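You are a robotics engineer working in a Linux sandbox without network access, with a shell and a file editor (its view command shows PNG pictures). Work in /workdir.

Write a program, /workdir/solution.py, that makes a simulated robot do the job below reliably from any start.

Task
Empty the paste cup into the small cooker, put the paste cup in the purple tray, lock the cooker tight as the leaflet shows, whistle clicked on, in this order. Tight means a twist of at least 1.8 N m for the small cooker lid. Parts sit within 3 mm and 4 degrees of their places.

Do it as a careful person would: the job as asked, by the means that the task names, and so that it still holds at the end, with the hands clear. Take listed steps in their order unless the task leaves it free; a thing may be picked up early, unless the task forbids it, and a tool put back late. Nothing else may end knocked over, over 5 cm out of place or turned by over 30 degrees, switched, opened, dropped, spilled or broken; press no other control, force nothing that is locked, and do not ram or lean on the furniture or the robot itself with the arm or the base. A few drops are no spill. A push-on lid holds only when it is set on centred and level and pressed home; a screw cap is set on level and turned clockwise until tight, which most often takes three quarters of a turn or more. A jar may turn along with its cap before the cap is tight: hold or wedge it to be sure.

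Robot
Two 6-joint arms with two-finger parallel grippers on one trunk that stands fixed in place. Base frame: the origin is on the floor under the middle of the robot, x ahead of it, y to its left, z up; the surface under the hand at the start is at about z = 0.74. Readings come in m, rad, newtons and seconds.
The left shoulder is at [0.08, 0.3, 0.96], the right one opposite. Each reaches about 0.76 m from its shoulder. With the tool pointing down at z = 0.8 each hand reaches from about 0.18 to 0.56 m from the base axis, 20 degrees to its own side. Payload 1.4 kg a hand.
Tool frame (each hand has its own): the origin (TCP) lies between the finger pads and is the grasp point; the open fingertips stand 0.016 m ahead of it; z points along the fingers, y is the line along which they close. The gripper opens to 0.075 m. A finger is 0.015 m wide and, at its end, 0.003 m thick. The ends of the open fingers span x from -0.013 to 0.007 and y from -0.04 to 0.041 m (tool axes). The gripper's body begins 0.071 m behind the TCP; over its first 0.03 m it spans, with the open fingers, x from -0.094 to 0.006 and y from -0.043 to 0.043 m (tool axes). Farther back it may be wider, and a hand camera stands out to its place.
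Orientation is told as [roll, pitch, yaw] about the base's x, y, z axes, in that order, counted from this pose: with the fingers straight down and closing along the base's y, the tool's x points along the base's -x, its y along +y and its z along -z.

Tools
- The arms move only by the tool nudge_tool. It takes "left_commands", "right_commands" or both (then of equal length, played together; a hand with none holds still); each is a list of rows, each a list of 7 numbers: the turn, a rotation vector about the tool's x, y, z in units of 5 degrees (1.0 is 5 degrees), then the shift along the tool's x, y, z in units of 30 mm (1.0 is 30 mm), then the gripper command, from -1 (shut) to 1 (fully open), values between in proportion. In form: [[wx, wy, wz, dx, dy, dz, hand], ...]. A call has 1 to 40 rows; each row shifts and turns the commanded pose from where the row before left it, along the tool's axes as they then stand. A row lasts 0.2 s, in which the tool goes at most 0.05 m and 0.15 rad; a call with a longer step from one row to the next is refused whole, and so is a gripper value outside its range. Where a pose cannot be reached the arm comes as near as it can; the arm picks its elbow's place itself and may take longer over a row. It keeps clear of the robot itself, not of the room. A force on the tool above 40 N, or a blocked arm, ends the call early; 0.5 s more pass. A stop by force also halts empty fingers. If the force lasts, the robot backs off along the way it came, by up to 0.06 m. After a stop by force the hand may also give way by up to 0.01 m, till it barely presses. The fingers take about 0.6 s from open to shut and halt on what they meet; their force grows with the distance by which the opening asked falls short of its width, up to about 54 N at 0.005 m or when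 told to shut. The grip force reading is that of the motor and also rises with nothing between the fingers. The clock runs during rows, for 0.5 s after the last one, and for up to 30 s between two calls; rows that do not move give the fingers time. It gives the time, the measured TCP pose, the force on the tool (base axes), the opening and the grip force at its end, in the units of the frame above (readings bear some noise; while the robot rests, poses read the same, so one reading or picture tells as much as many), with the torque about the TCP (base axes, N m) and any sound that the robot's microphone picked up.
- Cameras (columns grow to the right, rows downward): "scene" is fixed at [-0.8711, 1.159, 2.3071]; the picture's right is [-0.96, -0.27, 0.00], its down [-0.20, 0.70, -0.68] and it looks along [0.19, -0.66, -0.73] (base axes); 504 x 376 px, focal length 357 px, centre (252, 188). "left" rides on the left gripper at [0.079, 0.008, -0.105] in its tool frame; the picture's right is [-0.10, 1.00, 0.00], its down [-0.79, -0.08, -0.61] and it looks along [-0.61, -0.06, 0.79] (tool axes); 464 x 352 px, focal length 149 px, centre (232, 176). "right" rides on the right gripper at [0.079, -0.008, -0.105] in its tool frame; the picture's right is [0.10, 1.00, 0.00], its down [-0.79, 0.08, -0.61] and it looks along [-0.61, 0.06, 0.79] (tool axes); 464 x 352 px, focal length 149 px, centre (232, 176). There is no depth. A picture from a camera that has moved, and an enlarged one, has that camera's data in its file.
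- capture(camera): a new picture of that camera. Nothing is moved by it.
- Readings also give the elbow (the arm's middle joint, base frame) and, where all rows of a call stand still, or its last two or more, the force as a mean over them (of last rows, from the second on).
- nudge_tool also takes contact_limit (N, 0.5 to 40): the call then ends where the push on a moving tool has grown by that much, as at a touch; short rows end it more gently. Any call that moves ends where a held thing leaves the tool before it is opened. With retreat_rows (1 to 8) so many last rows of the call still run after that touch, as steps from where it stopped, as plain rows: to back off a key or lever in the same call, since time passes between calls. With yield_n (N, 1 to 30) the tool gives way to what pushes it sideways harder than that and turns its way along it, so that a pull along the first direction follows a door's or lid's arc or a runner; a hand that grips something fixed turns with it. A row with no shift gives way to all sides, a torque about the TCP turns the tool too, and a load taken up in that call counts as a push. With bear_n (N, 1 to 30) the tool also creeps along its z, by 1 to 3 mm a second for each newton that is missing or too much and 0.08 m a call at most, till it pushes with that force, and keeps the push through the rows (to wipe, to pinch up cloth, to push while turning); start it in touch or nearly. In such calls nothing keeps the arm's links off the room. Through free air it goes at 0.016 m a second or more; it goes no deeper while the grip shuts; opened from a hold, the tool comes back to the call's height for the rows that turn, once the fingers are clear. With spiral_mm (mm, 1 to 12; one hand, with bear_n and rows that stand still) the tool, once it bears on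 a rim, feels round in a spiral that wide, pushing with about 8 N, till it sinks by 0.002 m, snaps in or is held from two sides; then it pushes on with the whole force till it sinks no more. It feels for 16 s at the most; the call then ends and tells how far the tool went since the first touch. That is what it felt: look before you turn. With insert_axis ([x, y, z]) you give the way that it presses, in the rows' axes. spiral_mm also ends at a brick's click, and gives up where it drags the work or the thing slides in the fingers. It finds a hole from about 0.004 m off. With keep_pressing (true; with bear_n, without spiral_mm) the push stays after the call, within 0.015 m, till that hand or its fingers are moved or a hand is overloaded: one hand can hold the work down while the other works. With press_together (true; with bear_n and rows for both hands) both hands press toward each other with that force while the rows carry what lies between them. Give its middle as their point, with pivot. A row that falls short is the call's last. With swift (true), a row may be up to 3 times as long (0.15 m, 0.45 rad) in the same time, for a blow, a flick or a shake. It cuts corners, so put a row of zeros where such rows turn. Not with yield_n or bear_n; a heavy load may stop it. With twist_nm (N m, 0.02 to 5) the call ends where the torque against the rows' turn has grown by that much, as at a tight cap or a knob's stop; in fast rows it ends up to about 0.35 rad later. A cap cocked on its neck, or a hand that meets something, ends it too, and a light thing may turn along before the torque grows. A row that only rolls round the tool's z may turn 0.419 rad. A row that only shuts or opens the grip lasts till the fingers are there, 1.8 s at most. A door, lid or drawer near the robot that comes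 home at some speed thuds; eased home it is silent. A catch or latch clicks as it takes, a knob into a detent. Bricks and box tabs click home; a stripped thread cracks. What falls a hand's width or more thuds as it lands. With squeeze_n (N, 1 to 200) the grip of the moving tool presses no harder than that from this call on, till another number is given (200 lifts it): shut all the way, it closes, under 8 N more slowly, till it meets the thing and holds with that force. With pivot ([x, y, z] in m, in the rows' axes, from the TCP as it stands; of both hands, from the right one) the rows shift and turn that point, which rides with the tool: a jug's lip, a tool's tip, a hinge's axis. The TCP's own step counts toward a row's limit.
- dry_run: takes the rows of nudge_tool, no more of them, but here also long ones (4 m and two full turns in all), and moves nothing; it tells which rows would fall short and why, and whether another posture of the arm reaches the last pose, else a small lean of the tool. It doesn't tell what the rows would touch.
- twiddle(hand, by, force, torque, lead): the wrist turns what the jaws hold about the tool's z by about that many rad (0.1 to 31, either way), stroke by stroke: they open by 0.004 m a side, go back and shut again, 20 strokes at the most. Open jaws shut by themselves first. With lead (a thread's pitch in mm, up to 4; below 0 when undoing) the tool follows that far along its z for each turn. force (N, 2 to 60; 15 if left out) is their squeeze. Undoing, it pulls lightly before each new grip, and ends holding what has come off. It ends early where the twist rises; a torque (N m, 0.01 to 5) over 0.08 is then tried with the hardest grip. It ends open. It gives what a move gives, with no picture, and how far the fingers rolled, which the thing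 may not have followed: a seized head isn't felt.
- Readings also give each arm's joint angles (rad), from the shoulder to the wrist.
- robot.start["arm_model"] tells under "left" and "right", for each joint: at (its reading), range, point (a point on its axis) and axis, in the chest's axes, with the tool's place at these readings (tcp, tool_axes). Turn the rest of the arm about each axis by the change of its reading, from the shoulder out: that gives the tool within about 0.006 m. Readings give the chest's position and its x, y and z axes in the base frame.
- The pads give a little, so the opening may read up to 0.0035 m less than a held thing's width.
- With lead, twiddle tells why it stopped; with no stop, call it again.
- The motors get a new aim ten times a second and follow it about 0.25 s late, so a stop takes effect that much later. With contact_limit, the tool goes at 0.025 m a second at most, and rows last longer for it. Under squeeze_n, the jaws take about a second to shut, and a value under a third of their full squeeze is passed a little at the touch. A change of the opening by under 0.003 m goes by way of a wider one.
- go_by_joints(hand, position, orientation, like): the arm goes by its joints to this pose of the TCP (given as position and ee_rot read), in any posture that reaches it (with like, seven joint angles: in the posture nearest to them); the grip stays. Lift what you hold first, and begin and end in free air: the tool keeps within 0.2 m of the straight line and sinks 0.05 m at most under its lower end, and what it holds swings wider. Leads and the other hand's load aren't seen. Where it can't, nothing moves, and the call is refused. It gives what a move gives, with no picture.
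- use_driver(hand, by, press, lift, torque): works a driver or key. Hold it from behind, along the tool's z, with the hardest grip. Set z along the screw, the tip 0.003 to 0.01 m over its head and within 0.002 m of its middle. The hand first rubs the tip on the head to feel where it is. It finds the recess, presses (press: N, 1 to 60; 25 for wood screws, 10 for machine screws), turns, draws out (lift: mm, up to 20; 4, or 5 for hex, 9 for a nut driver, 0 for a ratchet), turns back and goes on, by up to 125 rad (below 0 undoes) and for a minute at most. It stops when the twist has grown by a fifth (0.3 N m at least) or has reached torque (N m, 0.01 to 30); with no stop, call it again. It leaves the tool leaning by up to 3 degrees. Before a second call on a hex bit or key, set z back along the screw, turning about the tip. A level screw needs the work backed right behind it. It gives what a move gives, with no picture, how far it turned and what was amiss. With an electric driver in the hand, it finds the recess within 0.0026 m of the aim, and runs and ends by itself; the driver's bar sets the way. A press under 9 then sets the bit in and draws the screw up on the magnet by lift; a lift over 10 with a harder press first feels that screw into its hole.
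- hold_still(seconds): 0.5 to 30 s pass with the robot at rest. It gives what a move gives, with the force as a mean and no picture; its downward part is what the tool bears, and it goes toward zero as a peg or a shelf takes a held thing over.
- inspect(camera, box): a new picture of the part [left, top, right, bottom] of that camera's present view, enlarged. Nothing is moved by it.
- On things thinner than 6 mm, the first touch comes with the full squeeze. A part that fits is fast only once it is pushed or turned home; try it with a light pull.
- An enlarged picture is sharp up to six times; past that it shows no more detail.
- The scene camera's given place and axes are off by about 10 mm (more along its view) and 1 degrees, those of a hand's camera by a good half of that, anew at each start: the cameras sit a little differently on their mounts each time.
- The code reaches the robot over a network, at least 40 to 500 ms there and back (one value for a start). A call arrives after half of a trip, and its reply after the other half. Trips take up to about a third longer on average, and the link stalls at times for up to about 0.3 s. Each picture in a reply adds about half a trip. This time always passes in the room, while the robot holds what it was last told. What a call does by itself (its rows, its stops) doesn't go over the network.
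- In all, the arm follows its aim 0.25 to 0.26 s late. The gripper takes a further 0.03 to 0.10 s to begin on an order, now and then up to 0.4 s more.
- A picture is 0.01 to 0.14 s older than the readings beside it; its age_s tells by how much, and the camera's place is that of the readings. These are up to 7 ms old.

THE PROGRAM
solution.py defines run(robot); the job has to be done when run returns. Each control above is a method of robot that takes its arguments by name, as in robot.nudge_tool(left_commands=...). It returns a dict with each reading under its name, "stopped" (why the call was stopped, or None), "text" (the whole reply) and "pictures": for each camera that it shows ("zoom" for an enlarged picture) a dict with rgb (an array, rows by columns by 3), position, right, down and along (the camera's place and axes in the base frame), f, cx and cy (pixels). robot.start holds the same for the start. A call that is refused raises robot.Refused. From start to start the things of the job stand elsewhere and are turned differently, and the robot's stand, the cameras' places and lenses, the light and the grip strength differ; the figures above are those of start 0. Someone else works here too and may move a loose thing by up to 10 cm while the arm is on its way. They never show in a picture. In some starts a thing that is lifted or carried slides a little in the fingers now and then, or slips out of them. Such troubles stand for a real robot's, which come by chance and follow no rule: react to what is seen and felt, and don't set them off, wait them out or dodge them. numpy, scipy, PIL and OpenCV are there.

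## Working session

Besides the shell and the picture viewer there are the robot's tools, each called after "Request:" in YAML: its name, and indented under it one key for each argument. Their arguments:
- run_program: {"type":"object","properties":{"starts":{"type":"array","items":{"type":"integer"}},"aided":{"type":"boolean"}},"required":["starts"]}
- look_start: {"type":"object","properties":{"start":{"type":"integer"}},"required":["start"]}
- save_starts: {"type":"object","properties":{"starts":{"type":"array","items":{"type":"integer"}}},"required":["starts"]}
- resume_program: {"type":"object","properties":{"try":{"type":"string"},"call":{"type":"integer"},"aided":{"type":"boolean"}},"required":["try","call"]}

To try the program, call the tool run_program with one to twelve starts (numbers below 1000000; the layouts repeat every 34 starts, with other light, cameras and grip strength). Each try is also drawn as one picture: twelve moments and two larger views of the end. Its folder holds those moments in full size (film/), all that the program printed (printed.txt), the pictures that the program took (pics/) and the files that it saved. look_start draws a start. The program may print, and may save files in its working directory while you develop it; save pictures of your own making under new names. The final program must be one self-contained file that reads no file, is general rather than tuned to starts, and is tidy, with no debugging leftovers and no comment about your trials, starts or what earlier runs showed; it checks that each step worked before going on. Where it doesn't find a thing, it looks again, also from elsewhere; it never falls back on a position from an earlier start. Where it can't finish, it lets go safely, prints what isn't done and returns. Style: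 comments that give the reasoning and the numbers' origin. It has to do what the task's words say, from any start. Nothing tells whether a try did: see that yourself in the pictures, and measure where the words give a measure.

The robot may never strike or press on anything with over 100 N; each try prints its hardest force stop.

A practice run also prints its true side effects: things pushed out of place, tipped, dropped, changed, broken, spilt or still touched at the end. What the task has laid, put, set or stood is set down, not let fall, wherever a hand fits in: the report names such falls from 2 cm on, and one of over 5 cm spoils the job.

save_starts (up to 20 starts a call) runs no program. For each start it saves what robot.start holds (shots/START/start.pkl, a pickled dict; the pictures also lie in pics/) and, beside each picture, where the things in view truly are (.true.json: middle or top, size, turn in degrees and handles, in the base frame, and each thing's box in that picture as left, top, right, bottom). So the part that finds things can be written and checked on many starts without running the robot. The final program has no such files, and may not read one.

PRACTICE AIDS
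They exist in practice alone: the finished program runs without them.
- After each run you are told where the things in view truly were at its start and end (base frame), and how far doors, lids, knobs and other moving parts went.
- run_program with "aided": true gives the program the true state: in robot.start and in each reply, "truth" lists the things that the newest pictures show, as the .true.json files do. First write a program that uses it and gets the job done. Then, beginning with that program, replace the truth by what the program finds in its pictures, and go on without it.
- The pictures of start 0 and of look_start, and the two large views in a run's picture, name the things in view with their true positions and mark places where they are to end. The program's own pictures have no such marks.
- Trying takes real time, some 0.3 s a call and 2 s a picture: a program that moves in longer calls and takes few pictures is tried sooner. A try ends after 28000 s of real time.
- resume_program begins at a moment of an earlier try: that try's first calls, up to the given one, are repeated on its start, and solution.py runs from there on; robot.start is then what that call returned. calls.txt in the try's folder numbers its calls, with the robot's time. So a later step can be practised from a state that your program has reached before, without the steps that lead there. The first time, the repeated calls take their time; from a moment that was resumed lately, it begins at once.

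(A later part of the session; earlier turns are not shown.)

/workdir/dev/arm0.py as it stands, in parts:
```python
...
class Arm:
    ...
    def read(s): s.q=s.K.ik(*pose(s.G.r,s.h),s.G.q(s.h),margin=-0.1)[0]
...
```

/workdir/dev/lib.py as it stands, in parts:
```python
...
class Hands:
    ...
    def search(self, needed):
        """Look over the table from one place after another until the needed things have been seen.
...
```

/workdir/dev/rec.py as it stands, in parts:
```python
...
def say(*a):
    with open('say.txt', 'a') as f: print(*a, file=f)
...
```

```bash
cd /workdir; wc runs/044_start101/say.txt; cut -c1-220 runs/044_start101/say.txt | head -90
```

```text
  387  3382 29488 runs/044_start101/say.txt
  0   0.0 survey
  3   4.6  search 
  3   4.6   travel r (0.329,-0.298,1.080) t20 miss(0.4,-0.3,0.3,-0.1,-0.0,0.5)
  4   4.6   + r pot s0.9 at(0.5280,0.0249,0.7400)y178.4 l0.0 err(-4.9,5.7,-0.0)y2.4 0.88/0.60 1.00/1.12 !0
  4   4.6   + r lid s0.8 at(0.5516,-0.3132,0.7400)y-175.4 l0.0 err(6.2,5.4,-0.0)y0.6 0.90/0.79 0.92/0.57 !0
  4   4.6   + r cup s0.9 at(0.4004,-0.1565,0.7400) l0.0 err(-1.6,0.5,-0.0) 0.97/0.48 !0
  4   4.6   travel l (0.329,0.299,1.079) t20 miss(-0.3,-0.3,0.4,-0.2,0.2,-0.4)
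  5   4.6   + l tray s1.0 at(0.5100,0.3225,0.7400)y-85.3 l0.0 err(1.0,2.5,-0.0)y0.7 1.00/1.19 !1
  5   4.6   + l pot s0.9 at(0.5363,0.0211,0.7400)y176.9 l0.0 err(3.4,1.9,-0.0)y0.9 0.94/0.65 1.00/1.10 !0
  5   4.6   + l lid s0.7 at(0.5507,-0.3179,0.7400)y-176.4 l0.2 err(5.3,0.7,-0.0)y-0.4 0.87/0.79 0.84/0.73 !3
  5   4.6   + l cup s0.9 at(0.4052,-0.1570,0.7397) l0.1 err(3.2,0.0,-0.3) 0.93/0.24 !4
  5   4.6   + l gasket s1.0 at(0.5656,0.3253,0.7527) l0.1 err(1.6,1.3,-1.3) 0.96/0.65 !0
  5   4.6   + l whistle s0.9 at(0.4203,0.3742,0.7440) l0.0 err(0.3,0.2,-0.0) 0.91/0.70 !0
  5   4.6 empty_cup
  5   4.6  pick cup left 
  6  19.6   travel l (0.402,-0.156,0.896) t54 miss(-0.1,-0.1,0.1,0.7,-0.1,-0.4)
  7  19.6   + l lid s0.7 at(0.5473,-0.3211,0.7401)y-176.8 l0.2 err(1.9,-2.5,0.1)y-0.8 0.71/0.72 0.89/0.84 !6
  7  19.6   + l cup s0.9 at(0.4036,-0.1590,0.7398) l0.1 err(1.6,-2.0,-0.2) 0.93/0.38 !2
  8  23.5   straight l to(0.404,-0.159,0.842) miss(0.7,-0.1,1.9) rot(-0.1,0.1,0.1)
  9  23.5   + l cup s0.9 at(0.4036,-0.1590,0.7398) l0.2 err(1.6,-2.0,-0.2) 1.00/0.50 !1
 10  27.2   straight l to(0.404,-0.159,0.787) miss(-0.3,-0.8,0.9) rot(0.3,-0.1,0.3)
 10  27.2   settled (0.2,-0.2,0.2)
 11  29.2   jaws l 0 -> 52.2
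 12  32.3   straight l to(0.404,-0.160,0.848) miss(-0.8,2.8,-11.5) rot(0.0,0.8,0.2)
 13  32.3    + l cup s0.3 at(0.4037,-0.1563,0.7890) l1.3 err(4.7,-1.3,1.0) 0.95/0.56 !5
    TEXT left joints allow a turn about the tool's z of: [2.269, -1.745]
    TEXT stopped in row 10 (left hand): the held thing left the tool; the commanded pose is now the measured one
 14  37.6    TROUBLE stopped in row 10 (left hand): the held thing left the tool; the commanded pose is now the measured one
 14  37.6 LOST cup (0.494,-0.140,0.928)
 14  37.6 recover  
 15  41.1  straight l to(0.492,-0.138,1.055) miss(-0.6,-2.7,3.3) rot(2.1,-1.4,1.0)
 16  46.6  travel l (0.317,0.480,1.079) t18 miss(-1.9,4.0,-4.1,1.2,0.3,-0.7)
 17  48.5  jaws l 75 -> 75.2
 18  51.2  travel r (0.307,-0.482,1.077) t19 miss(0.7,1.8,-1.1,-0.2,-0.5,0.3)
 18  51.2  search 
 19  54.6   travel r (0.390,-0.259,0.946) t4 miss(-0.2,-0.3,0.8,-0.8,-0.1,-0.6)
 20  54.6    detect cup False 0.41,0.96,0.00,88 0.71,0.65,0.00,0 0.48,0.64,0.00,88
 20  54.6   + r pot s0.2 at(0.5357,0.0190,0.7403)y176.7 l0.2 err(2.8,-0.2,0.3)y0.7 0.95/0.72 !12
 20  54.6   + r lid s0.8 at(0.5482,-0.3193,0.7400)y-176.8 l0.2 err(2.9,-0.7,0.0)y-0.8 0.95/0.86 0.78/1.12 !1
 21  61.5   travel r (0.369,-0.079,0.984) t14 miss(-0.5,-0.4,0.8,-0.5,0.7,-0.7)
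 22  61.5    detect cup True 0.64,0.75,0.00,88 0.60,0.75,0.00,88 0.59,0.68,0.00,0 l77
 22  61.5   + r cup s0.9 at(0.5461,-0.1946,0.7652) l76.9 err(80.1,-39.6,25.2) 0.79/0.80 !5
 22  61.5   + r tray s0.7 at(0.5105,0.3195,0.7400)y-85.8 l0.1 err(1.5,-0.5,0.0)y0.2 1.00/1.17 !2
 22  61.5   + r pot s0.8 at(0.5348,0.0182,0.7402)y176.3 l0.3 err(1.9,-1.0,0.2)y0.3 0.92/0.65 0.92/0.82 !3
 22  61.5   + r lid s0.7 at(0.5469,-0.3199,0.7400)y-176.8 l0.2 err(1.5,-1.3,0.0)y-0.8 0.80/0.87 0.89/0.92 !0
 22  61.5   + r gasket s1.0 at(0.5661,0.3229,0.7534) l0.2 err(2.1,-1.1,-0.6) 0.88/0.66 !1
 23  68.9   travel r (0.475,-0.207,0.984) t15 miss(-0.2,-0.6,1.3,-0.8,-0.1,-0.1)
 24  68.9   + r lid s0.9 at(0.5466,-0.3203,0.7400)y-176.8 l0.2 err(1.3,-1.7,-0.0)y-0.8 0.92/0.88 0.96/1.01 !0
 24  68.9    detect cup True 0.68,0.65,0.00,0 0.22,0.67,0.00,88 0.32,0.46,0.00,88 l0
 24  68.9   + r cup s0.9 at(0.4653,-0.1563,0.7400) l0.0 err(-0.7,-1.3,-0.0) 0.98/0.64 !0
 25  76.3   travel r (0.516,-0.139,0.974) t24 miss(0.1,0.4,-0.5,0.4,-0.0,0.4)
 26  76.3   + r tray s0.6 at(0.5105,0.3191,0.7400)y-86.5 l0.1 err(1.5,-0.9,0.0)y-0.5 1.00/1.16 !8
 26  76.3   + r pot s0.9 at(0.5353,0.0184,0.7402)y176.3 l0.3 err(2.5,-0.9,0.2)y0.3 0.95/0.72 0.85/0.93 !7
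 26  76.3   + r cup s0.7 at(0.4661,-0.1561,0.7400) l0.0 err(0.1,-1.1,-0.0) 1.00/0.77 !3
 26  76.3   + r gasket s0.6 at(0.5689,0.3223,0.7531) l0.4 err(4.9,-1.7,-0.9) 0.90/0.50 !1
 26  76.3   + r whistle s0.9 at(0.4244,0.3716,0.7440) l0.2 err(4.4,-2.4,0.0) 0.87/0.46 !1
 26  76.3  look_at cup
 27  82.4   travel r (0.448,-0.137,0.923) t5 miss(-0.4,0.3,-0.5,0.4,0.4,-0.4)
 28  82.4   + r tray s0.3 at(0.5103,0.3186,0.7401)y-86.4 l0.1 err(1.3,-1.4,0.1)y-0.4 1.00/1.14 !3
 28  82.4   + r pot s0.7 at(0.5347,0.0180,0.7402)y176.2 l0.2 err(1.9,-1.2,0.2)y0.2 0.92/0.72 1.00/0.90 !3
 28  82.4   + r cup s0.9 at(0.4656,-0.1564,0.7400) l0.0 err(-0.4,-1.4,0.0) 1.00/1.09 !2
 28  82.4   + r gasket s0.4 at(0.5667,0.3240,0.7524) l0.2 err(2.7,0.0,-1.6) 0.89/0.63 !11
 29  82.4   detect cup True 0.79,1.15,0.00,0 0.19,0.62,0.00,88 0.16,0.48,0.00,88 l0
 29  82.4 empty_cup
 29  82.4  pick cup right 
 30  93.1   travel r (0.469,-0.156,0.898) t54 miss(0.1,0.3,-0.7,0.4,-0.4,-0.0)
 31  93.1   + r pot s0.6 at(0.5355,0.0184,0.7401)y176.4 l0.2 err(2.6,-0.8,0.1)y0.4 0.90/0.26 1.00/1.04 !2
 31  93.1   + r lid s0.2 at(0.5481,-0.3196,0.7400)y-176.6 l0.2 err(2.8,-0.9,0.0)y-0.6 0.89/1.08 !3
 31  93.1   + r cup s0.8 at(0.4688,-0.1536,0.7402) l0.5 err(2.8,1.4,0.2) 0.85/0.71 !2
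 31  93.1   + r gasket s0.9 at(0.5669,0.3242,0.7528) l0.2 err(2.9,0.2,-1.2) 0.55/0.31 !3
 32  97.9   straight r to(0.469,-0.154,0.842) miss(1.1,-0.3,-2.0) rot(0.2,0.3,0.5)
 33  97.9   + r cup s0.9 at(0.4692,-0.1536,0.7401) l0.2 err(3.2,1.4,0.1) 0.97/0.42 !1
 34 101.8   straight r to(0.469,-0.154,0.787) miss(0.6,1.8,-2.0) rot(-0.3,0.4,-0.1)
 34 101.8   settled (0.6,0.5,-0.5)
 35 104.3   jaws r 0 -> 52.9
 36 107.3   straight r to(0.471,-0.152,0.847) miss(3.2,-0.0,1.2) rot(0.1,-0.6,-0.0)
 37 107.3    + r cup s0.4 at(0.4712,-0.1526,0.8016) l0.3 err(3.2,0.4,0.6) 1.00/0.20 !1
 38 116.2  travel r (0.514,0.051,0.917) t54 miss(0.1,-1.6,1.1,-0.5,0.9,-0.3)
 39 121.2  travel l (0.529,0.266,1.013) t44 miss(0.6,2.1,-4.6,3.2,-0.1,0.6)
 41 124.8   + r cup s0.4 at(0.4923,0.0687,0.8649) l31.1 tilt29 mid(4.7,-2.8,0.8) 0.96/0.31 !2
 42 124.8  + l pot s0.8 at(0.5350,0.0185,0.7400)y176.3 l0.2 err(2.1,-0.8,-0.0)y0.3 0.86/0.54 0.98/0.98 !1
 42 124.8  + l lid s0.5 at(0.5484,-0.3192,0.7401)y-176.4 l0.2 err(3.0,-0.5,0.1)y-0.4 0.66/0.39 0.80/0.70 !1
 49 160.2  + r cup s0.4 at(0.5124,0.0550,0.8583) l1.1 err(1.4,-1.0,3.3) 1.00/0.41 !1
 49 160.2 stow_cup
 49 160.2  set_down cup 
 49 160.2   carry cup 
 50 165.8    travel l (0.302,0.475,1.069) t19 miss(-0.7,-0.4,3.0,-1.8,-0.1,-0.9)
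 51 171.5    travel r (0.406,0.249,0.843) t57 miss(-0.1,-0.7,1.1,-0.9,0.6,0.5)
 52 176.7    travel l (0.473,0.365,0.938) t34 miss(-0.3,1.5,-2.1,1.5,0.7,0.0)
 53 176.7    + l tray s0.7 at(0.5092,0.3191,0.7402)y-85.9 l0.1 err(0.2,-0.9,0.2)y0.1 1.00/1.18 !1
```

```bash
cd /workdir; grep -n "TROUBLE\|LOST\|^ *[0-9]* *[0-9.]* [a-z]" runs/044_start101/say.txt | cut -c1-170 | sed -n 1,60p; echo; grep -n -A75 " tighten" runs/044_start100/say.txt | cut -c1-200 | head -120
```

```text
1:  0   0.0 survey
14:  5   4.6 empty_cup
28: 14  37.6    TROUBLE stopped in row 10 (left hand): the held thing left the tool; the commanded pose is now the measured one
29: 14  37.6 LOST cup (0.494,-0.140,0.928)
30: 14  37.6 recover  
64: 29  82.4 empty_cup
84: 49 160.2 stow_cup
113: 65 202.8 seat_gasket
155: 90 260.2 set_lid
169: 98 280.1     TROUBLE stopped in row 10 (right hand): the held thing left the tool; the commanded pose is now the measured one
170: 98 280.1 LOST lid (0.565,-0.320,0.817)
171: 98 280.1 recover  
205:115 343.3 set_lid
241:137 395.5 tighten
271:165 466.0 click_whistle
286:174 486.8     TROUBLE stopped in row 9 (left hand): the held thing left the tool; the commanded pose is now the measured one
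287:174 486.8 LOST whistle (0.433,0.377,0.807)
288:174 486.8 recover  
324:194 541.4 click_whistle
376:224 607.3 check_cup
385:228 619.8 travel l (0.298,0.479,1.083) t20 miss(-0.5,-0.4,-0.3,0.4,1.2,-0.6)
386:228 619.8 travel r (0.296,-0.478,1.082) t19 miss(0.2,-0.5,-0.2,0.9,-0.6,0.4)

153: 94 210.1 tighten
154- 95 214.2  travel r (0.680,-0.123,0.873) t58 miss(-0.2,-0.3,-0.4,0.1,-0.3,0.2)
155- 96 217.1  travel l (0.630,0.070,0.904) t63 miss(0.3,0.1,-0.1,0.5,0.1,0.0)
156- 98 220.4   adjust(0.00,0.00,0.00,1.57,-1.33,0.00)
157- 99 221.5   adjust(0.00,0.00,0.00,-2.00,1.11,0.00)
158- 99 221.5  settled (0.0,0.1,-0.6)
159- 99 221.5  settled (0.3,0.1,0.7)
160-101 225.4   push 2.1N l tip(174,92,117) tw0.98 F(-4,3,-0) r tip(195,-16,78) tw-0.69 F(-5,-3,1)
161-102 227.3   push 3.0N l tip(177,84,117) tw1.14 F(-4,5,0) r tip(196,-15,77) tw-0.97 F(1,-5,2)
162-103 229.2   push 3.3N l tip(181,76,117) tw1.14 F(-5,4,1) r tip(196,-15,76) tw-0.77 F(1,-4,1)
163-104 231.1   push 3.8N l tip(184,68,117) tw1.28 F(-5,5,-0) r tip(195,-15,77) tw-0.83 F(-0,-4,-1)
164-105 232.9   push 4.3N l tip(186,61,117) tw1.55 F(-5,6,2) r tip(195,-12,77) tw-0.81 F(3,-4,2)
165-106 234.6   push 4.6N l tip(189,53,117) tw1.78 F(-7,7,1) r tip(193,-13,76) tw-0.88 F(-3,-4,-1)
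166-107 236.5   push 5.3N l tip(190,46,117) tw1.54 F(-5,7,1) r tip(194,-13,77) tw-1.21 F(-7,-6,2)
167-108 238.4   push 6.0N l tip(192,39,117) tw1.76 F(-6,8,1) r tip(195,-13,76) tw-1.27 F(-0,-6,3)
168-109 240.2   push 6.7N l tip(193,30,118) tw2.10 F(-6,10,1) r tip(195,-13,76) tw-1.03 F(2,-5,2)
169-110 242.1   push 7.2N l tip(195,22,117) tw2.18 F(-6,10,1) r tip(195,-13,77) tw-0.96 F(5,-6,-1)
170-111 244.0   push 7.9N l tip(195,12,116) tw2.16 F(-5,11,0) r tip(195,-13,77) tw-1.12 F(4,-6,-2)
171-112 245.9   push 8.2N l tip(195,3,117) tw2.01 F(-4,10,-0) r tip(195,-13,77) tw-1.10 F(2,-6,-2)
172-113 247.7   push 8.6N l tip(197,-2,116) tw2.63 F(-5,13,0) r tip(195,-13,77) tw-1.78 F(-0,-9,-1)
173-    TEXT right hand out of reach, approached as far as the arm can: row 1 (row 1: the arm would meet the other arm; short by 0.009 m and 0.035 rad)
174-114 248.6    TROUBLE an arm came too close to the robot
175-    TEXT left hand out of reach, approached as far as the arm can: row 1 (row 1: the arm would meet the other arm; short by 0.004 m and 0.017 rad)
176-    TEXT right hand out of reach, approached as far as the arm can: row 1 (row 1: the arm would meet the other arm; short by 0.038 m and 0.105 rad)
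177-115 249.5    TROUBLE an arm came too close to the robot
178-    TEXT left hand out of reach, approached as far as the arm can: row 1 (row 1: the arm would meet the other arm; short by 0.023 m and 0.07 rad)
179-    TEXT right hand out of reach, approached as far as the arm can: row 1 (row 1: the arm would meet the other arm; short by 0.021 m and 0.052 rad)
180-    TEXT left joints allow a turn about the tool's z of: [1.745, -2.269]
181-    TEXT right joints allow a turn about the tool's z of: [0.524, -1.396]
182-    TEXT stops so far: 1
183-    TEXT stopped in row 1 (left hand): the arm was blocked (hand on something outside); the commanded pose is now the measured one
184-116 250.2    TROUBLE stopped in row 1 (left hand): the arm was blocked (hand on something outside); the commanded pose is now the measured one
185-116 250.2  SQUEEZED (-1.1,-4.4) twist 1.78
186-118 254.9  straight l to(0.668,-0.043,0.905) miss(-0.9,-1.1,-7.5) rot(0.4,0.1,0.1)
187-119 257.2  straight r to(0.682,-0.110,0.884) miss(0.5,0.2,0.0) rot(-0.2,0.2,0.0)
188-119 257.2  look_at lid
189-120 262.6   travel l (0.301,0.478,1.079) t19 miss(-0.4,0.0,0.1,-0.0,-0.3,0.3)
190-121 267.9   travel r (0.456,-0.165,0.980) t5 miss(0.2,-0.4,0.8,-0.1,0.2,-0.2)
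191-122 267.9   + r lid s0.7 at(0.4936,-0.0718,0.8380)y-0.9 l0.3 err(-0.9,2.2,1.0)y-0.9 0.98/0.95 0.95/0.58 !3
192-122 267.9  TROUBLE the lid is not tight
193-122 267.9 recover  
194-122 267.9  travel l (0.300,0.477,1.079) t19 miss(-0.3,-0.0,0.3,0.1,-0.3,0.4)
195-123 270.4  jaws l 75 -> 74.8
196-124 273.7  travel r (0.301,-0.481,1.081) t21 miss(-0.3,-0.6,0.6,-1.0,0.3,-0.2)
197-125 275.1  jaws r 75 -> 75.1
198-125 275.1  search 
199-126 277.4   travel r (0.327,-0.300,1.081) t20 miss(-0.1,-0.5,0.3,0.2,0.1,-0.1)
200-127 277.4   + r tray s1.0 at(0.5554,0.2566,0.7402)y102.2 l0.3 0.97/1.17 !1
201-127 277.4   + r lid s0.8 at(0.4921,-0.0707,0.8379)y-0.8 l0.2 err(-2.4,3.3,0.9)y-0.8 0.98/0.81 0.78/0.19 !1
202-127 277.4   + r cup s1.0 at(0.4624,0.1732,0.7443) l0.1 err(-0.6,-0.8,0.3) 0.75/0.79 !13
203-127 277.4   + r whistle s0.9 at(0.4589,0.3022,0.7437) l0.2 err(-1.1,4.2,-0.3) 0.84/0.75 !1
204-127 277.4   + r pot s0.5 at(0.4927,-0.0716,0.7398)y1.2 l0.2 err(-2.3,2.3,-0.2)y0.2 0.89/0.26 1.00/0.63 !1
205-127 277.4  look_at lid
206-128 282.7   travel r (0.459,-0.162,0.975) t5 miss(0.2,1.1,-0.6,0.8,0.6,-0.3)
207-129 282.7   + r lid s0.8 at(0.4929,-0.0718,0.8378)y-0.6 l0.3 err(-1.6,2.2,0.8)y-0.6 0.94/0.96 0.95/0.60 !2
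208:129 282.7 tighten
209-130 289.5  travel r (0.657,-0.116,0.867) t63 miss(0.6,-0.7,1.1,-0.6,-0.3,0.6)
210-131 294.6  travel l (0.652,-0.026,0.909) t64 miss(-0.4,-0.7,0.8,-0.5,-0.2,-0.2)
211-133 298.1   adjust(0.00,0.00,0.00,1.45,-0.48,0.00)
212-134 299.3   adjust(0.00,0.00,0.00,-2.00,2.00,0.00)
213-135 300.3   adjust(0.00,0.00,0.00,-1.47,0.25,0.00)
214-135 300.3  settled (0.6,0.3,-0.5)
215-135 300.3  settled (0.1,-0.6,-0.8)
216-137 304.1   push 2.3N l tip(177,6,120) tw1.26 F(-7,7,0) r tip(173,-18,72) tw-0.99 F(-4,-5,0)
217-138 305.8   push 4.6N l tip(179,3,121) tw1.43 F(-3,8,1) r tip(173,-18,72) tw-1.50 F(-2,-9,3)
218-139 307.5   push 6.2N l tip(179,1,120) tw1.96 F(-6,11,2) r tip(173,-18,72) tw-1.68 F(-4,-9,1)
219-140 309.1   push 8.1N l tip(178,-1,121) tw2.18 F(-5,12,1) r tip(173,-17,71) tw-1.91 F(-4,-11,3)
220-141 310.8   push 9.8N l tip(178,-3,121) tw2.45 F(-6,13,3) r tip(172,-17,72) tw-2.31 F(-6,-12,1)
221-    TEXT left joints allow a turn about the tool's z of: [1.745, -2.269]
222-    TEXT right joints allow a turn about the tool's z of: [0.698, -1.222]
223-    TEXT stops so far: 2
224-    TEXT stopped in row 1 (left hand): the arm was blocked (hand on something outside); the commanded pose is now the measured one
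225-142 311.6    TROUBLE stopped in row 1 (left hand): the arm was blocked (hand on something outside); the commanded pose is now the measured one
226-    TEXT left joints allow a turn about the tool's z of: [1.745, -2.269]
227-    TEXT right joints allow a turn about the tool's z of: [0.698, -1.222]
228-    TEXT stops so far: 3
229-    TEXT stopped in row 3 (left hand): the arm was blocked (hand on something outside); the commanded pose is now the measured one
230-143 312.8    TROUBLE stopped in row 3 (left hand): the arm was blocked (hand on something outside); the commanded pose is now the measured one
231-    TEXT left hand out of reach, approached as far as the arm can: row 3 (row 3: the arm would meet the other arm; short by 0.014 m and 0.035 rad)
232-    TEXT right hand out of reach, approached as far as the arm can: row 3 (row 3: the arm would meet the other arm; short by 0.012 m and 0.035 rad)
233-    TEXT left joints allow a turn about the tool's z of: [1.745, -2.269]
234-    TEXT right joints allow a turn about the tool's z of: [0.698, -1.222]
235-    TEXT stops so far: 4
236-    TEXT stopped in row 4 (left hand): the arm was blocked (hand on something outside); the commanded pose is now the measured one
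237-144 314.1    TROUBLE stopped in row 4 (left hand): the arm was blocked (hand on something outside); the commanded pose is now the measured one
238-144 314.1  SQUEEZED (-1.8,-4.5) twist 2.31
239-146 318.8  straight l to(0.657,-0.038,0.908) miss(0.2,1.1,-4.7) rot(0.0,-0.0,-0.0)
240-147 321.1  straight r to(0.660,-0.116,0.876) miss(-1.7,-0.0,-9.0) rot(-0.3,0.3,0.8)
241-147 321.1  look_at lid
242-148 326.3   travel l (0.298,0.478,1.083) t20 miss(-0.2,-0.3,-0.4,0.6,0.3,-0.1)
243-149 332.0   travel r (0.458,-0.167,0.980) t5 miss(-0.3,-0.3,0.5,0.2,0.1,-0.3)
244-150 332.0   + r lid s0.7 at(0.4946,-0.0699,0.8380)y-2.5 l0.1 err(-1.0,1.9,1.0)y-0.5 0.95/0.95 0.96/0.54 !1
245-150 332.0  TROUBLE the lid is not tight
246-150 332.0 recover  
247-150 332.0  travel l (0.297,0.478,1.082) t19 miss(-0.2,-0.4,-0.2,0.7,0.4,-0.2)
248-151 334.4  jaws l 75 -> 75.2
249-152 337.8  travel r (0.300,-0.480,1.081) t20 miss(0.1,-0.2,-0.1,-0.0,-0.1,0.1)
250-153 339.2  jaws r 75 -> 74.9
251-153 339.2  search 
252-154 341.5   travel r (0.326,-0.302,1.082) t20 miss(-0.5,-0.8,0.3,0.3,0.2,0.1)
253-155 341.5   + r tray s1.0 at(0.5568,0.2550,0.7401)y102.2 l0.3 1.00/1.17 !1
254-155 341.5   + r lid s0.8 at(0.4940,-0.0698,0.8378)y-2.6 l0.1 err(-1.6,2.0,0.8)y-0.6 0.98/0.80 0.72/0.18 !1
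255-155 341.5   + r cup s1.0 at(0.4617,0.1732,0.7442) l0.1 err(-1.3,-0.8,0.2) 0.92/0.78 !3
256-155 341.5   + r whistle s0.9 at(0.4590,0.3018,0.7438) l0.4 err(-1.0,3.8,-0.2) 0.85/0.75 !1
257-155 341.5   + r pot s0.5 at(0.4944,-0.0699,0.7400)y-0.9 l0.1 err(-1.6,1.1,-0.0)y0.1 0.94/0.25 0.96/0.59 !1
258-155 341.5  look_at lid
259-156 346.7   travel r (0.460,-0.162,0.976) t5 miss(-0.0,0.1,0.8,-0.1,0.6,-0.3)
260-157 346.7   + r lid s0.7 at(0.4944,-0.0702,0.8379)y-2.4 l0.1 err(-1.1,1.6,0.9)y-0.4 0.97/0.96 0.95/0.59 !1
261:157 346.7 tighten
262-158 353.4  travel r (0.662,-0.120,0.871) t58 miss(0.6,0.3,-0.8,-0.4,-0.3,0.5)
263-159 358.5  travel l (0.662,-0.027,0.912) t64 miss(-0.1,0.5,-2.1,1.3,0.2,0.0)
264-160 360.8  settled (-0.2,0.3,-0.5)
265-161 361.9   adjust(0.00,0.00,0.00,-0.74,-0.54,0.00)
266-161 361.9  settled (0.1,0.1,-0.7)
267-163 366.0   push 2.3N l tip(174,5,114) tw1.14 F(-6,6,1) r tip(177,-18,74) tw-0.53 F(5,-4,0)
268-164 367.7   push 4.6N l tip(174,3,114) tw1.58 F(-7,9,2) r tip(177,-18,75) tw-1.15 F(0,-7,-3)
269-165 369.4   push 6.3N l tip(175,-1,115) tw1.87 F(-6,11,0) r tip(176,-18,74) tw-1.70 F(-4,-9,-0)
270-166 371.0   push 7.8N l tip(176,-3,115) tw2.33 F(-8,13,2) r tip(176,-18,74) tw-2.16 F(-4,-12,0)
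271-    TEXT left hand out of reach, approached as far as the arm can: row 2 (row 2: the arm would meet the other arm; short by 0.004 m and 0.017 rad)
272-167 372.2    TROUBLE an arm came too close to the robot
```

```bash
cd /workdir; cat dev/h_trace.py | head -220; cat tmp/t2.py
```

```text
# ---- dev: trace
import traceback, json as _json
NAMES={'tray':'purple tray','lid':'small cooker lid','pot':'small cooker','cup':'paste cup','gasket':'gasket','whistle':'red-topped whistle','leaflet':'leaflet'}
def true_pose(truth,name):
    o=truth.get(NAMES.get(name))
    if o is None or name=='leaflet': return None
    a=o['yaw']*DEG; off={'pot':0.054,'lid':0.0625}.get(name,0); x,y=o['centre'][0]-off*np.cos(a),o['centre'][1]-off*np.sin(a)
    return upright(x,y,o['foot_top_z'][0],a if name in('pot','lid','tray') else 0)
def fm(v,k=1e3,n=1): return '('+','.join(('%.'+str(n)+'f')%(x*k) for x in np.ravel(v))+')'
def nm(a): return a.name if hasattr(a,'name') else ('goal:'+nm(a.support) if isinstance(a,Goal) else ('%.3g'%a if isinstance(a,float) else (a if isinstance(a,str) else '')))
R=None; J=None; DEPTH=[0]; PICS=True
def stamp(): return '%3d %5.1f '%(R.n,R.last['time_s'])+' '*DEPTH[0]
def traced(cls,name,after=None,pre=True):
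    f=getattr(cls,name)
    def g(self,*a,**k):
        if pre: say(stamp()+name,*[nm(x) for x in a])
        DEPTH[0]+=1
        try: r=f(self,*a,**k)
        except Trouble as t:
            if not getattr(t,'said',0): t.said=1; say(stamp()+'TROUBLE',t)
            raise
        finally: DEPTH[0]-=1
        if after:
            o=after(self,r,*a,**k)
            if o: say(stamp()+o)
        return r
    setattr(cls,name,g)
def dots(im,px,col,s,r=1.0):
    for u,v in px:
        if abs(u)<3000 and abs(v)<3000: cv2.circle(im,(int(round((u*s-.5)*16)),int(round((v*s-.5)*16))),int(r*16),col,-1,cv2.LINE_AA,4)
def a_find(W,ok,pic,t):
    if not PICS: return ('+' if ok else 'MISS')+' %s %s'%(pic.arm.name[0],t.name)+('' if t.pose is None else ' s%.2f'%W.visible(pic,t,t.world())[1]) if not ok and t.pose is not None and W.visible(pic,t,t.world())[1]>.1 else None
    e=R.log[-1]
    if 'im' not in e.keys():
        im=cv2.resize(e['cam']['rgb'],None,fx=2,fy=2,interpolation=cv2.INTER_CUBIC); m=cv2.resize(np.isinf(pic.free).astype(np.uint8),None,fx=2,fy=2,interpolation=cv2.INTER_NEAREST)
        im[cv2.morphologyEx(m,cv2.MORPH_GRADIENT,np.ones((2,2)))>0]=(0,255,255); 
        for x in R.log: x.pop('im',None)
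        e['im']=im
    share=0
    if t.pose is not None:
        rows,share=W.visible(pic,t,t.world())
        if len(rows): dots(e['im'],pic.project(invert(pic.arm.camera())@t.world(),rows[:,:3])[0],(0,255,0) if ok else (255,0,0),2)
    cv2.imwrite('v%03d.jpg'%e['n'],e['im'][...,::-1],[1,88])
    if not ok and share<.3 and e['box'] is None: return
    T=true_pose(R.truth,t.name) if NAMES[t.name] in R.fresh else None; o=''
    if t.pose is not None:
        P=t.world(); o=' at'+fm(origin(P),1,4)+('y%.1f'%(heading(P)/DEG) if t.turns else '')+' l%.1f'%(lean(P)/DEG)
        tr=R.truth.get(NAMES[t.name],{})
        if T is not None and tr.get('tilt',0)>3: o+=' tilt%d mid'%tr['tilt']+fm(place(P,(t.skin.min(0)+t.skin.max(0))[None]/2)[0]-tr['centre'])
        elif T is not None: o+=' err'+fm(origin(P)-origin(T))+('y%.1f'%(((heading(P)-heading(T))/DEG+90)%180-90) if t.turns else '')
    n=getattr(W,'note',None); W.note=None
    return '%s %s %s s%.1f%s %s'%('+' if ok else 'MISS',pic.arm.name[0],t.name,share,o,'' if n is None else ' '.join('%.2f/%.2f'%x for x in n[0])+' !%d'%n[1])
def a_settle(H,r,arm,point,goal,allowed): return 'settled '+fm(allowed@(place(arm.tool(),point[None])[0]-goal),1)
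def a_straight(H,r,arm,tool,*a,**k): return 'straight %s to%s miss%s rot%s'%(arm.name[0],fm(origin(tool),1,3),fm(origin(arm.tool())-origin(tool)),fm(difference(tool,arm.tool())[:3],1/DEG))
def a_travel(H,r,arm,*qs): return 'travel %s %s t%d miss%s'%(arm.name[0],fm(origin(arm.tool()),1,3),np.arccos(-arm.tool()[2,2])/DEG,fm(min((arm.q-q for q in qs),key=length),1/DEG))
def rel(arm):
    W=J.world; t=W.held(arm)
    if t is None: return ''
    b=W.lid if t is W.whistle else W.pot; P=t.world(); d=origin(P)-origin(b.world())
    return ' %s rel%s l%.1f'%(t.name,fm(d),lean(P)/DEG)+(' y%.1f'%(heading(invert(b.world())@P)/DEG) if t.turns else '') if length(d[:2])<.03 else ' z%.4f'%P[2,3]
traced(World,'detect',lambda W,ok,pic,t:'detect %s %s '%(t.name,ok)+' '.join('%.2f,%.2f,%.2f,%d'%x for x in getattr(W,'scores',[]) if isinstance(x,tuple))[:100]+(' l%.0f'%(lean(t.world())/DEG) if ok else '') if t.handled else None,False)
traced(World,'find',a_find,False); traced(Hands,'settle',a_settle,False); traced(Hands,'straight',a_straight,False); traced(Hands,'travel',a_travel,False)
traced(Motors,'adjust',lambda M,r,arm,c:'adjust'+fm(c,1/DEG,2)+rel(arm),False)
traced(Motors,'jaws',lambda M,r,arm,o:'jaws %s %.0f -> %.1f'%(arm.name[0],o*1e3,arm.width*1e3)+rel(arm),False)
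traced(Motors,'exert',lambda M,r,arm,l,p:'lean %.1f%s F%s %s'%(l[2],rel(arm),fm(arm.wrench[3:],1),M.heard),False)
traced(Motors,'sink',lambda M,r,arm,p,d:'sink %.1f%s F%s lead%s %s'%(d*1e3,rel(arm),fm(arm.wrench[3:],1),fm(arm.lead(),1/DEG),M.heard),False)
def a_follow(M,r,paths,*a,**k):
    if all(length(a.force[:2])>0 for a in M.arms):
        P=J.world.pot.world(); return 'push %.1fN '%length(M.arms[0].force)+' '.join('%s tip%s tw%.2f F%s'%(a.name[0],fm(place(invert(P)@a.tool(),PUSH_POINT[None]),1e3,0),a.wrench[2]+np.cross(origin(a.tool())-origin(P),a.wrench[3:])[2],fm(a.wrench[3:],1,0)) for a in M.arms)
traced(Motors,'follow',a_follow,False)
traced(Job,'squeeze',lambda J,r,*a:'SQUEEZED %s twist %.2f'%(fm(r[0],1/DEG),r[1]),False)
def a_seated(H,r,t,s,h,*a):
    P=invert(s.world())@t.world(); return 'SEATED %s %s %s up %.1f tilt %.1f yaw %.1f'%(r,t.name,fm(origin(P)[:2]),(P[2,3]-h)*1e3,lean(P)/DEG,heading(P)/DEG)
traced(Job,'seated',a_seated,False)
traced(Hands,'secure',lambda H,r,a,t:None if r else 'INSECURE %s %s w%.1f'%(t.name,fm(origin(invert(t.pose))-t.taken),a.width*1e3),False)
for n in 'search look_at pick carry lower release set_down recover'.split(): traced(Hands,n)
for n in 'survey empty_cup stow_cup seat_gasket set_lid tighten click_whistle check_cup'.split(): traced(Job,n)
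_init=Job.__init__
def _job(self,robot):
    global J; J=self; _init(self,robot)
Job.__init__=_job
#CUT
# state is saved at each step's start; RESUME = (run dir, call) goes on from there
RESUME=None
ARM=('q','foot','play','reading','offset','mount','command','lag','bias','force','point','opening','width','travel','wrench','snags')
def dump(step):
    W=J.world; pickle.dump(dict(step=step,start=R.start0,arms=[{k:getattr(a,k) for k in ARM} for a in J.arms],cov=W.cov,area=W.area,truth=R.truth,rng=W.random,fall=J.fall,
        things=[(t.pose,getattr(t.parent,'name',None),t.hidden,t.weight,t.spots,t.handled,t.full) for t in W.things],fallen=[t.fallen for t in W.things],taken=[t.taken for t in W.things],lost=[t.lost for t in W.things]),open('state%03d.pkl'%R.n,'wb'))
_work=Job.work
def work(self,steps):
    global RESUME
    if RESUME:
        S=RESUME; RESUME=None; W=self.world; W.cov,W.area=S['cov'],S['area']; by={x.name:x for x in (*W.things,*self.arms)}
        W.random=S.get('rng',W.random); self.fall=S.get('fall')
        for t,f in zip(W.things,S.get('fallen',[])): t.fallen=f
        for t,f in zip(W.things,S.get('taken',[])): t.taken=f
        for t,f in zip(W.things,S.get('lost',[])): t.lost=f
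        for a,d in zip(self.arms,S['arms']): a.__dict__.update(d)
        for t,(t.pose,p,t.hidden,t.weight,t.spots,t.handled,t.full) in zip(W.things,S['things']): t.parent=by.get(p)
        steps=steps[[s[0].__name__ for s in steps].index(S['step']):]
    return _work(self,steps)
Job.work=work
LIMIT=4; _recover=Hands.recover
def recover(self,needed,again):
    global LIMIT; LIMIT-=1
    if LIMIT<0: raise SystemExit('too many troubles')
    for a in self.arms:
        t=self.world.held(a)
        if t and a.width<.002: say(stamp()+'LOST',t.name,fm(origin(t.world()),1,3))
    return _recover(self,needed,again)
Hands.recover=recover
def saving(name):
    f=getattr(Job,name)
    def g(self): dump(name); return f(self)
    g.__name__=name; setattr(Job,name,g)
for n in 'survey empty_cup stow_cup seat_gasket set_lid tighten click_whistle check_cup'.split(): saving(n)
_run=run
def run(robot):
    global R,RESUME; R=Rec(robot); t0=_time.time(); R.start0=robot.start
    if RESUME:
        R.replay(RESUME[0],RESUME[-1]); R.n=RESUME[1]; RESUME=pickle.load(open('/workdir/runs/%s/state%03d.pkl'%RESUME[:2],'rb')); R.start=R.start0=RESUME['start']; R.truth=RESUME['truth']; R.last=R.start
    try: _run(R)
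    except SystemExit: say('ABORTED')
    except BaseException: say(traceback.format_exc()); raise
    finally:
        for x in R.log: x.pop('im',None)
        R.save(); say('real %.0f s, %d calls, %d pictures'%(_time.time()-t0,R.n,len(R.log)),{k:round(v) for k,v in R.t.items()},'cpu %.0f'%_time.process_time())
import sys; sys.path[:0]=['/workdir/dev']
from replay import *
def load(d,n):
    d='/workdir/runs/'+d
    L=pickle.load(open(d+'/log.pkl','rb')); L['start']['pictures']=None; F=Fake(L['start']); M=Motors(F); W=World(M); P=Planner(W); restore(d,n,M,W)
    S=pickle.load(open(d+'/state%03d.pkl'%n,'rb'))
    for t,f in zip(W.things,S['fallen']): t.fallen=f
    return M,W,P
def lidgoal(W):
    return Goal(W.pot,(upright(0, 0, LID_SEAT, LOCK_TURN) @ shift(-0.08) @ turn(1, -1.5 * DEG) @ shift(0.08))[None],entry=.008)
if __name__=='__main__':
  for d,n in (('043_start33',101),('043_start0',103),('043_start7',66)):
    M,W,P=load(d,n); t=W.lid; h=P.holds[t]; print(d,t.fallen,np.round(t.world()[:3],2).tolist())
    for a in M.arms:
        moves=backed(t.world()@h.tools,RISE[:,None,None]); q=a.solve(moves)
        print(a.name,'slack',np.round(a.slack(q).min(0).ravel()/DEG),'room',np.round(P.clearance(a,q,h.opening,t,None,(t,None)).min(0).ravel()*1e3),'end',np.round(P.access(a,t,lidgoal(W))[0].ravel(),1))
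        if a.name=='right': print(np.round(q[0,:,0]/DEG)); 
    print(np.round(M.arms[1].limits/DEG))
```

```bash
cd /workdir; cat > tmp/sq.py <<'E'
import glob,re,sys
rows=[]
for f in sorted(glob.glob('runs/0[34]*_start*/say.txt')):
    run,st=re.search(r'runs/(\d+)_start(\d+)',f).groups()
    if int(run)<int(sys.argv[1]): continue
    L=open(f).read().splitlines(); pot=None; on=False
    for i,l in enumerate(L):
        m=re.search(r'\+ . pot s\S+ at\(([-\d.]+),([-\d.]+),[-\d.]+\)y([-\d.]+)',l)
        if m: pot=[float(x) for x in m.groups()]
        if re.search(r'^\s*\d+\s+[\d.]+ tighten',l): on=True; meet=blk=0; last=''
        if on:
            meet+='too close' in l; blk+=('TROUBLE stopped' in l)
            if ' push ' in l: last=l
            if 'SQUEEZED' in l:
                tw=re.findall(r'tw(-?[\d.]+)',last); p=re.search(r'push ([\d.]+)',last); r=re.findall(r'tip\((-?\d+)',last)
                rows.append((int(st)%34,run,st,pot,meet,blk,l.split('SQUEEZED')[1],p and p.group(1),tw,r)); on=False
for r in sorted(rows,key=lambda r:r[:2]): print(*r)
E
python3 tmp/sq.py 34
```

```text
1 044 69 [0.4325, -0.0675, 0.3] 1 0  (0.0,-2.7) twist 2.81 11.1 ['2.88', '-2.48'] ['195', '194']
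1 044 69 [0.4377, -0.0602, -10.3] 0 0  (-1.7,-4.8) twist 2.83 10.8 ['3.19', '-2.83'] ['194', '200']
2 044 70 [0.5592, -0.1831, 150.2] 0 0  (-0.8,0.1) twist 3.42 13.3 ['-3.42', '3.97'] ['199', '196']
3 044 71 [0.4957, -0.1777, 150.9] 0 0  (-3.1,-4.5) twist 2.75 8.3 ['-2.75', '3.63'] ['196', '201']
5 044 73 [0.5212, -0.1349, 176.0] 0 0  (-1.1,-0.6) twist 2.78 8.6 ['-2.78', '3.22'] ['196', '199']
9 044 77 [0.5565, -0.1885, 147.5] 0 0  (-1.1,-1.3) twist 3.16 11.2 ['-3.16', '3.88'] ['199', '196']
10 038 10 [0.5072, -0.0333, 150.2] 0 0  (-2.6,-1.6) twist 2.82 8.6 ['-2.82', '3.74'] ['195', '196']
11 038 11 [0.425, 0.072, -174.2] 0 0  (-1.2,-0.9) twist 3.39 10.4 ['-3.39', '3.74'] ['200', '194']
12 044 80 [0.552, -0.0435, 140.9] 0 0  (-2.9,-4.1) twist 2.87 13.6 ['-2.87', '4.22'] ['184', '197']
13 038 13 [0.5553, -0.137, 146.2] 0 0  (-0.7,-1.1) twist 2.81 10.4 ['-2.81', '3.56'] ['194', '195']
14 044 82 [0.441, 0.0479, -19.1] 1 0  (-0.1,-1.4) twist 2.63 12.0 ['2.43', '-3.13'] ['189', '193']
15 041 15 [0.5556, -0.0425, 141.2] 0 0  (-2.3,-2.8) twist 3.10 11.8 ['-3.10', '3.57'] ['190', '198']
16 038 16 [0.5553, -0.1209, 174.6] 0 0  (-0.6,0.1) twist 3.10 10.5 ['-3.10', '3.57'] ['198', '196']
17 041 17 [0.4553, -0.1343, 149.9] 0 0  (-1.6,-1.0) twist 3.08 10.1 ['-3.08', '3.73'] ['199', '198']
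18 038 18 [0.558, -0.0835, 150.0] 0 0  (-0.9,-1.6) twist 3.10 9.9 ['-3.10', '3.87'] ['198', '197']
19 041 19 [0.5513, -0.0633, -171.5] 0 0  (0.3,0.8) twist 2.62 10.1 ['-2.62', '3.10'] ['192', '193']
20 041 20 [0.5567, -0.0346, 149.5] 0 0  (-1.0,-1.2) twist 2.65 11.3 ['-2.65', '3.43'] ['176', '177']
21 041 21 [0.5055, 0.0093, 142.1] 0 0  (-3.1,-2.8) twist 3.00 11.1 ['-3.00', '3.95'] ['189', '195']
22 044 90 [0.5547, -0.1862, 149.6] 0 0  (-2.4,-5.9) twist 3.32 9.3 ['-3.32', '4.16'] ['198', '195']
23 041 23 [0.5518, -0.0402, 145.7] 0 0  (-1.5,-2.6) twist 2.81 10.6 ['-2.81', '3.95'] ['196', '196']
24 041 24 [0.5021, -0.0429, 142.1] 0 0  (-0.7,-1.4) twist 3.42 12.6 ['-3.42', '4.17'] ['199', '196']
25 041 25 [0.5584, -0.1354, 148.2] 0 0  (-0.6,-2.8) twist 2.92 10.0 ['-2.92', '3.66'] ['197', '197']
26 041 26 [0.5018, -0.0906, 144.2] 0 0  (-0.7,-1.2) twist 3.13 11.9 ['-3.13', '3.99'] ['197', '198']
27 041 27 [0.5546, -0.0907, 143.6] 0 0  (-2.0,-2.9) twist 2.86 11.5 ['-2.86', '4.32'] ['195', '195']
28 041 28 [0.5037, -0.1428, 142.2] 0 0  (-1.1,-0.8) twist 3.43 10.9 ['-3.43', '3.99'] ['200', '197']
29 041 29 [0.5053, -0.0925, 145.0] 0 0  (-0.7,-1.0) twist 3.08 10.3 ['-3.08', '3.93'] ['197', '198']
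30 044 98 [0.505, -0.1354, 148.9] 0 0  (-0.9,-0.6) twist 3.67 12.3 ['-3.67', '3.95'] ['198', '197']
31 044 99 [0.5556, -0.0905, 142.7] 0 0  (-1.5,-1.9) twist 3.05 11.1 ['-3.05', '4.10'] ['195', '196']
32 044 100 [0.4916, -0.0734, 2.2] 2 1  (-1.1,-4.4) twist 1.78 8.6 ['2.63', '-1.78'] ['197', '195']
32 044 100 [0.4927, -0.0716, 1.2] 0 3  (-1.8,-4.5) twist 2.31 9.8 ['2.45', '-2.31'] ['178', '172']
32 044 100 [0.4944, -0.0699, -0.9] 2 1  (-2.0,-5.5) twist 2.16 7.8 ['2.33', '-2.16'] ['176', '176']
32 044 100 [0.4958, -0.0688, -3.5] 0 0  (0.0,-0.6) twist 0.00 2.3 ['0.96', '-0.84'] ['182', '176']
33 044 101 [0.5346, 0.0092, 166.4] 0 0  (-0.6,0.4) twist 3.26 10.3 ['-3.26', '4.23'] ['198', '197']
```

```bash
cd /workdir; sed -n 1,200p src/30_things.py
```

```text
# -------------------------------------------------------------------- things
# Each thing has its frame at the middle of its foot, with x along its handle. Sizes are the parts' own,
# measured on them.

GREY, PURPLE, YELLOW, STEEL, RED, DARK, WHITE, GLOSS, ANY = range(9)  # colour features; ANY expects nothing


def ring(radius, z, count):
    angle = (np.arange(count) + 0.5) * 2 * np.pi / count
    return vectors(radius * np.cos(angle), radius * np.sin(angle), z)


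class Drum:
    """An upright cylinder, or a ring if it has a hole."""

    def __init__(self, radius, low, high, hole=-1.0):
        self.radius, self.low, self.high, self.hole = radius, low, high, hole

    def sideways(self, x, y):
        out = np.hypot(x, y)
        return np.maximum(out - self.radius, self.hole - out)

    def distance(self, points):
        side = self.sideways(points[..., 0], points[..., 1])
        level = np.maximum(points[..., 2] - self.high, self.low - points[..., 2])
        return np.hypot(np.maximum(side, 0), np.maximum(level, 0)) + np.minimum(np.maximum(side, level), 0)

    def skin(self):
        count = int(self.radius / 0.003) + 6
        return np.vstack([ring(self.radius, z, count) for z in (self.low, self.high)])


class Block(Drum):
    """A box, given by its spans along x and y."""

    def __init__(self, xs, ys, low, high):
        self.xs, self.ys, self.low, self.high = xs, ys, low, high

    def sideways(self, x, y):
        x, y = np.maximum(self.xs[0] - x, x - self.xs[1]), np.maximum(self.ys[0] - y, y - self.ys[1])
        return np.hypot(np.maximum(x, 0), np.maximum(y, 0)) + np.minimum(np.maximum(x, y), 0)

    def skin(self):
        return np.array(list(itertools.product(np.linspace(*self.xs, 6), self.ys, (self.low, self.high))))


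# An outline is a function of the eye's place in the thing's frame. It gives one row for each edge point:
# the point, the outward normal, the tangent, the feature found inside, and how far inside to test it.

def edge_rows(points, normals, tangents, feature, inset):
    points, normals, tangents = np.broadcast_arrays(points, normals, tangents)
    return np.hstack([points, normals, tangents, np.tile([feature, inset], (len(points), 1))])


def wall(points, normals, high, feature, inset):
    """An upright wall's outline is its foot where it faces the eye, and its top where it faces away."""
    def outline(eye):
        facing = ((eye - points) * normals).sum(1) > 0
        seen = np.c_[points[:, :2], np.where(facing == (eye[2] > points[:, 2]), points[:, 2], high)]
        return edge_rows(seen, normals, np.cross([0, 0, 1], normals), feature, inset)
    return outline


def arc(radius, z, feature, inset, count=40):
    """The foot of a round wall, on the side that faces the eye."""
    def outline(eye):
        angle = np.arctan2(eye[1], eye[0]) + np.linspace(-0.9, 0.9, count) * np.arccos(min(radius / length(eye[:2]), 1))
        normals = vectors(np.cos(angle), np.sin(angle), 0)
        rows = edge_rows(radius * normals + [0, 0, z], normals, np.cross([0, 0, 1], normals), feature, inset)
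        return rows if length(eye[:2]) > 0.4 * abs(eye[2] - z) + radius else rows[:0]  # hidden from above
    return outline


def circle(radius, low, high, feature, inset, count=60, hole=False):
    return wall(ring(radius, low, count), ring(-1.0 if hole else 1.0, 0, count), high, feature, inset)


def border(corners, feature, inset, spacing=0.008):
    """A wall through corners (x, y, low, high) that run anticlockwise, and its mirror image about x."""
    corners, points, normals = np.array(corners), [], []
    for a, b in zip(corners, corners[1:]):
        count = int(length((b - a)[:2]) / spacing) + 1
        points += [a + (b - a) * (i + 0.5) / count for i in range(count)]
        normals += [np.array([b[1] - a[1], a[0] - b[0], 0]) / length((b - a)[:2])] * count
    points, normals = np.vstack([points, np.multiply(points, [1, -1, 1, 1])]), np.array(normals)
    return wall(points[:, :3], np.vstack([normals, normals * [1, -1, 1]]), points[:, 3], feature, inset)


def flanks(xs, ys, low, high, feature=ANY):
    """The two upright lines at which a wall through some points turns away from the eye."""
    corners = vectors(xs, ys, 0)
    middle = corners.mean(0)

    def outline(eye):
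        rays, sight = (corners - eye)[:, :2], (middle - eye)[:2]
        angle = np.arctan2(rays @ [-sight[1], sight[0]], rays @ sight)
        points = corners[np.repeat([angle.argmin(), angle.argmax()], 5)]
        heights = vectors(0, 0, np.tile(np.linspace(low, high, 5), 2))
        rows = edge_rows(points + heights, points - middle, [0, 0, 1], feature, 0.004)
        return rows if length(rays).min() > 0.6 * abs(eye[2] - high) else rows[:0]  # too short from above
    return outline


def silhouette(profile, feature, inset, count):
    """The outline of a convex turned shape from any side; its profile is given as corners (radius, z)."""
    corners = np.vstack([ring(radius, z, 48) for radius, z in profile])

    def outline(eye):
        rays, sight = corners - eye, corners.mean(0) - eye
        flat = rays @ null_space(sight[None]) / (rays @ sight)[:, None]
        hull = cv2.convexHull(flat.astype(np.float32), returnPoints=False)[:, 0]
        hull = np.r_[hull, hull[0]]
        way = np.r_[0, np.cumsum(length(np.diff(flat[hull], axis=0)))]
        at = np.interp((np.arange(count) + 0.5) / count * way[-1], way, np.arange(len(hull)))
        first, second = corners[hull[at.astype(int)]], corners[hull[at.astype(int) + 1]]
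        points = first + (at % 1)[:, None] * (second - first)
        return edge_rows(points, points - corners.mean(0), unit(second - first), feature, inset)
    return outline


class Thing:
    """A part with its shape for planning (`solids`), for finding (`spots`) and for measuring (`edges`).

    `spots` are (feature, points, weight) that do not depend on how it is turned. `pose` is relative to
    `parent`: an arm's tool, another thing, or None for the base frame. Once it has been `handled`, it may
    have fallen. A tall thing may then lie in one of its odd `stances` and show its `side` spots; a flat one
    may lean any way, which only its `marks` tell.
    """

    def __init__(self, name, solids, spots, edges, turns=False, weight=0.0, centre=(0, 0, 0), stances=None, side=None,
                 marks=()):
        self.name, self.solids, self.spots, self.edges, self.turns = name, solids, spots, edges, turns
        self.weight, self.centre = weight, np.array([centre], float)
        self.stances, self.side, self.marks = stances, side, marks
        self.pose = self.parent = None
        self.taken = self.lost = None  # the point of it at which the jaws have shut, and its pose when it left them
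        self.hidden = self.handled = self.fallen = self.full = False
        self.skin = np.vstack([solid.skin() for solid in solids]) if solids else None
        self.size = length(self.skin).max() if solids else 0.0

    def world(self):
        if self.parent is None:
            return self.pose
        return (self.parent.tool() if isinstance(self.parent, Arm) else self.parent.world()) @ self.pose

    def holder(self):
        return self.parent if isinstance(self.parent, Arm) else None

    def outline(self, eye):
        """All edge rows, with their normals turned square to the line of sight."""
        rows = np.vstack([edge(eye) for edge in self.edges])
        square = unit(np.cross(rows[:, 6:9], rows[:, :3] - eye))
        rows[:, 3:6] = square * np.sign((square * rows[:, 3:6]).sum(1))[:, None]
        return rows

    def distance(self, points):
        return np.min([solid.distance(points) for solid in self.solids], axis=0)


TRAY_FLOOR = 0.004
TRAY_HALF = np.array([0.11, 0.155])
GASKET_REST = 0.014  # the gasket waits on four posts, which stand crosswise in the tray
GASKET_RADIUS = 0.0765  # of the middle of its section
POT_TOP = 0.108
GASKET_SEAT = 0.105  # the ledge inside the pot's rim
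LID_SEAT = 0.098  # the skirt of a seated lid reaches 10 mm below the pot's rim
PIN_TOP, WHISTLE_SEAT = 0.0485, 0.0355  # above the lid's foot
HANDLE_END = 0.2138
# The cooker as a floor for what falls on it: heights at some radii, without its lid and with it.
COOKER_RADII, OPEN_TOP, SHUT_TOP = (0.045, 0.07, 0.087, 0.094), (0.085, 0.109, 0.109, 0), (0.122, 0.118, 0.114, 0)


def handle(low, high):
    """Solids and outlines of the long handle, which the pot and the lid have alike."""
    corners = np.array([(HANDLE_END, 0), (HANDLE_END, 0.0085), (0.2072, 0.0139), (0.14, 0.0124), (0.115, 0.0177),
                        (0.09, 0.0184)])
    ends = flanks(*np.vstack([corners, corners * [1, -1]]).T, low + 0.003, high - 0.003, GLOSS)

    def tip(eye):
        rows = ends(eye)
        return rows[rows[:, 0] > 0.2]
    root = Block((0.071, 0.125), (-0.0185, 0.0185), low, high)
    grip = Block((0.12, HANDLE_END), (-0.014, 0.014), low, high)
    return [root, grip], [border([(x, y, low, high) for x, y in corners], GLOSS, 0.005), tip]


def lying(radius, pivot, tilt):
    """A round thing on its side, at all headings about a point of its axis."""
    return turn(2, np.arange(0, 360, 20) * DEG) @ shift(-pivot, 0, radius) @ turn(1, tilt * DEG)


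def back(radius, heights):
    """Points along the upper side of a thing that is `lying`."""
    across = np.array([-0.55, 0, 0.55])[:, None]
    return vectors(-radius * np.cos(across), radius * np.sin(across), heights).reshape(-1, 3)


def halo(radius, z):
    """A level ring about a point on the axis of a thing that is `lying`."""
    return ring(radius, 0, 12)[:, ::-1] + [0, 0, z]
```

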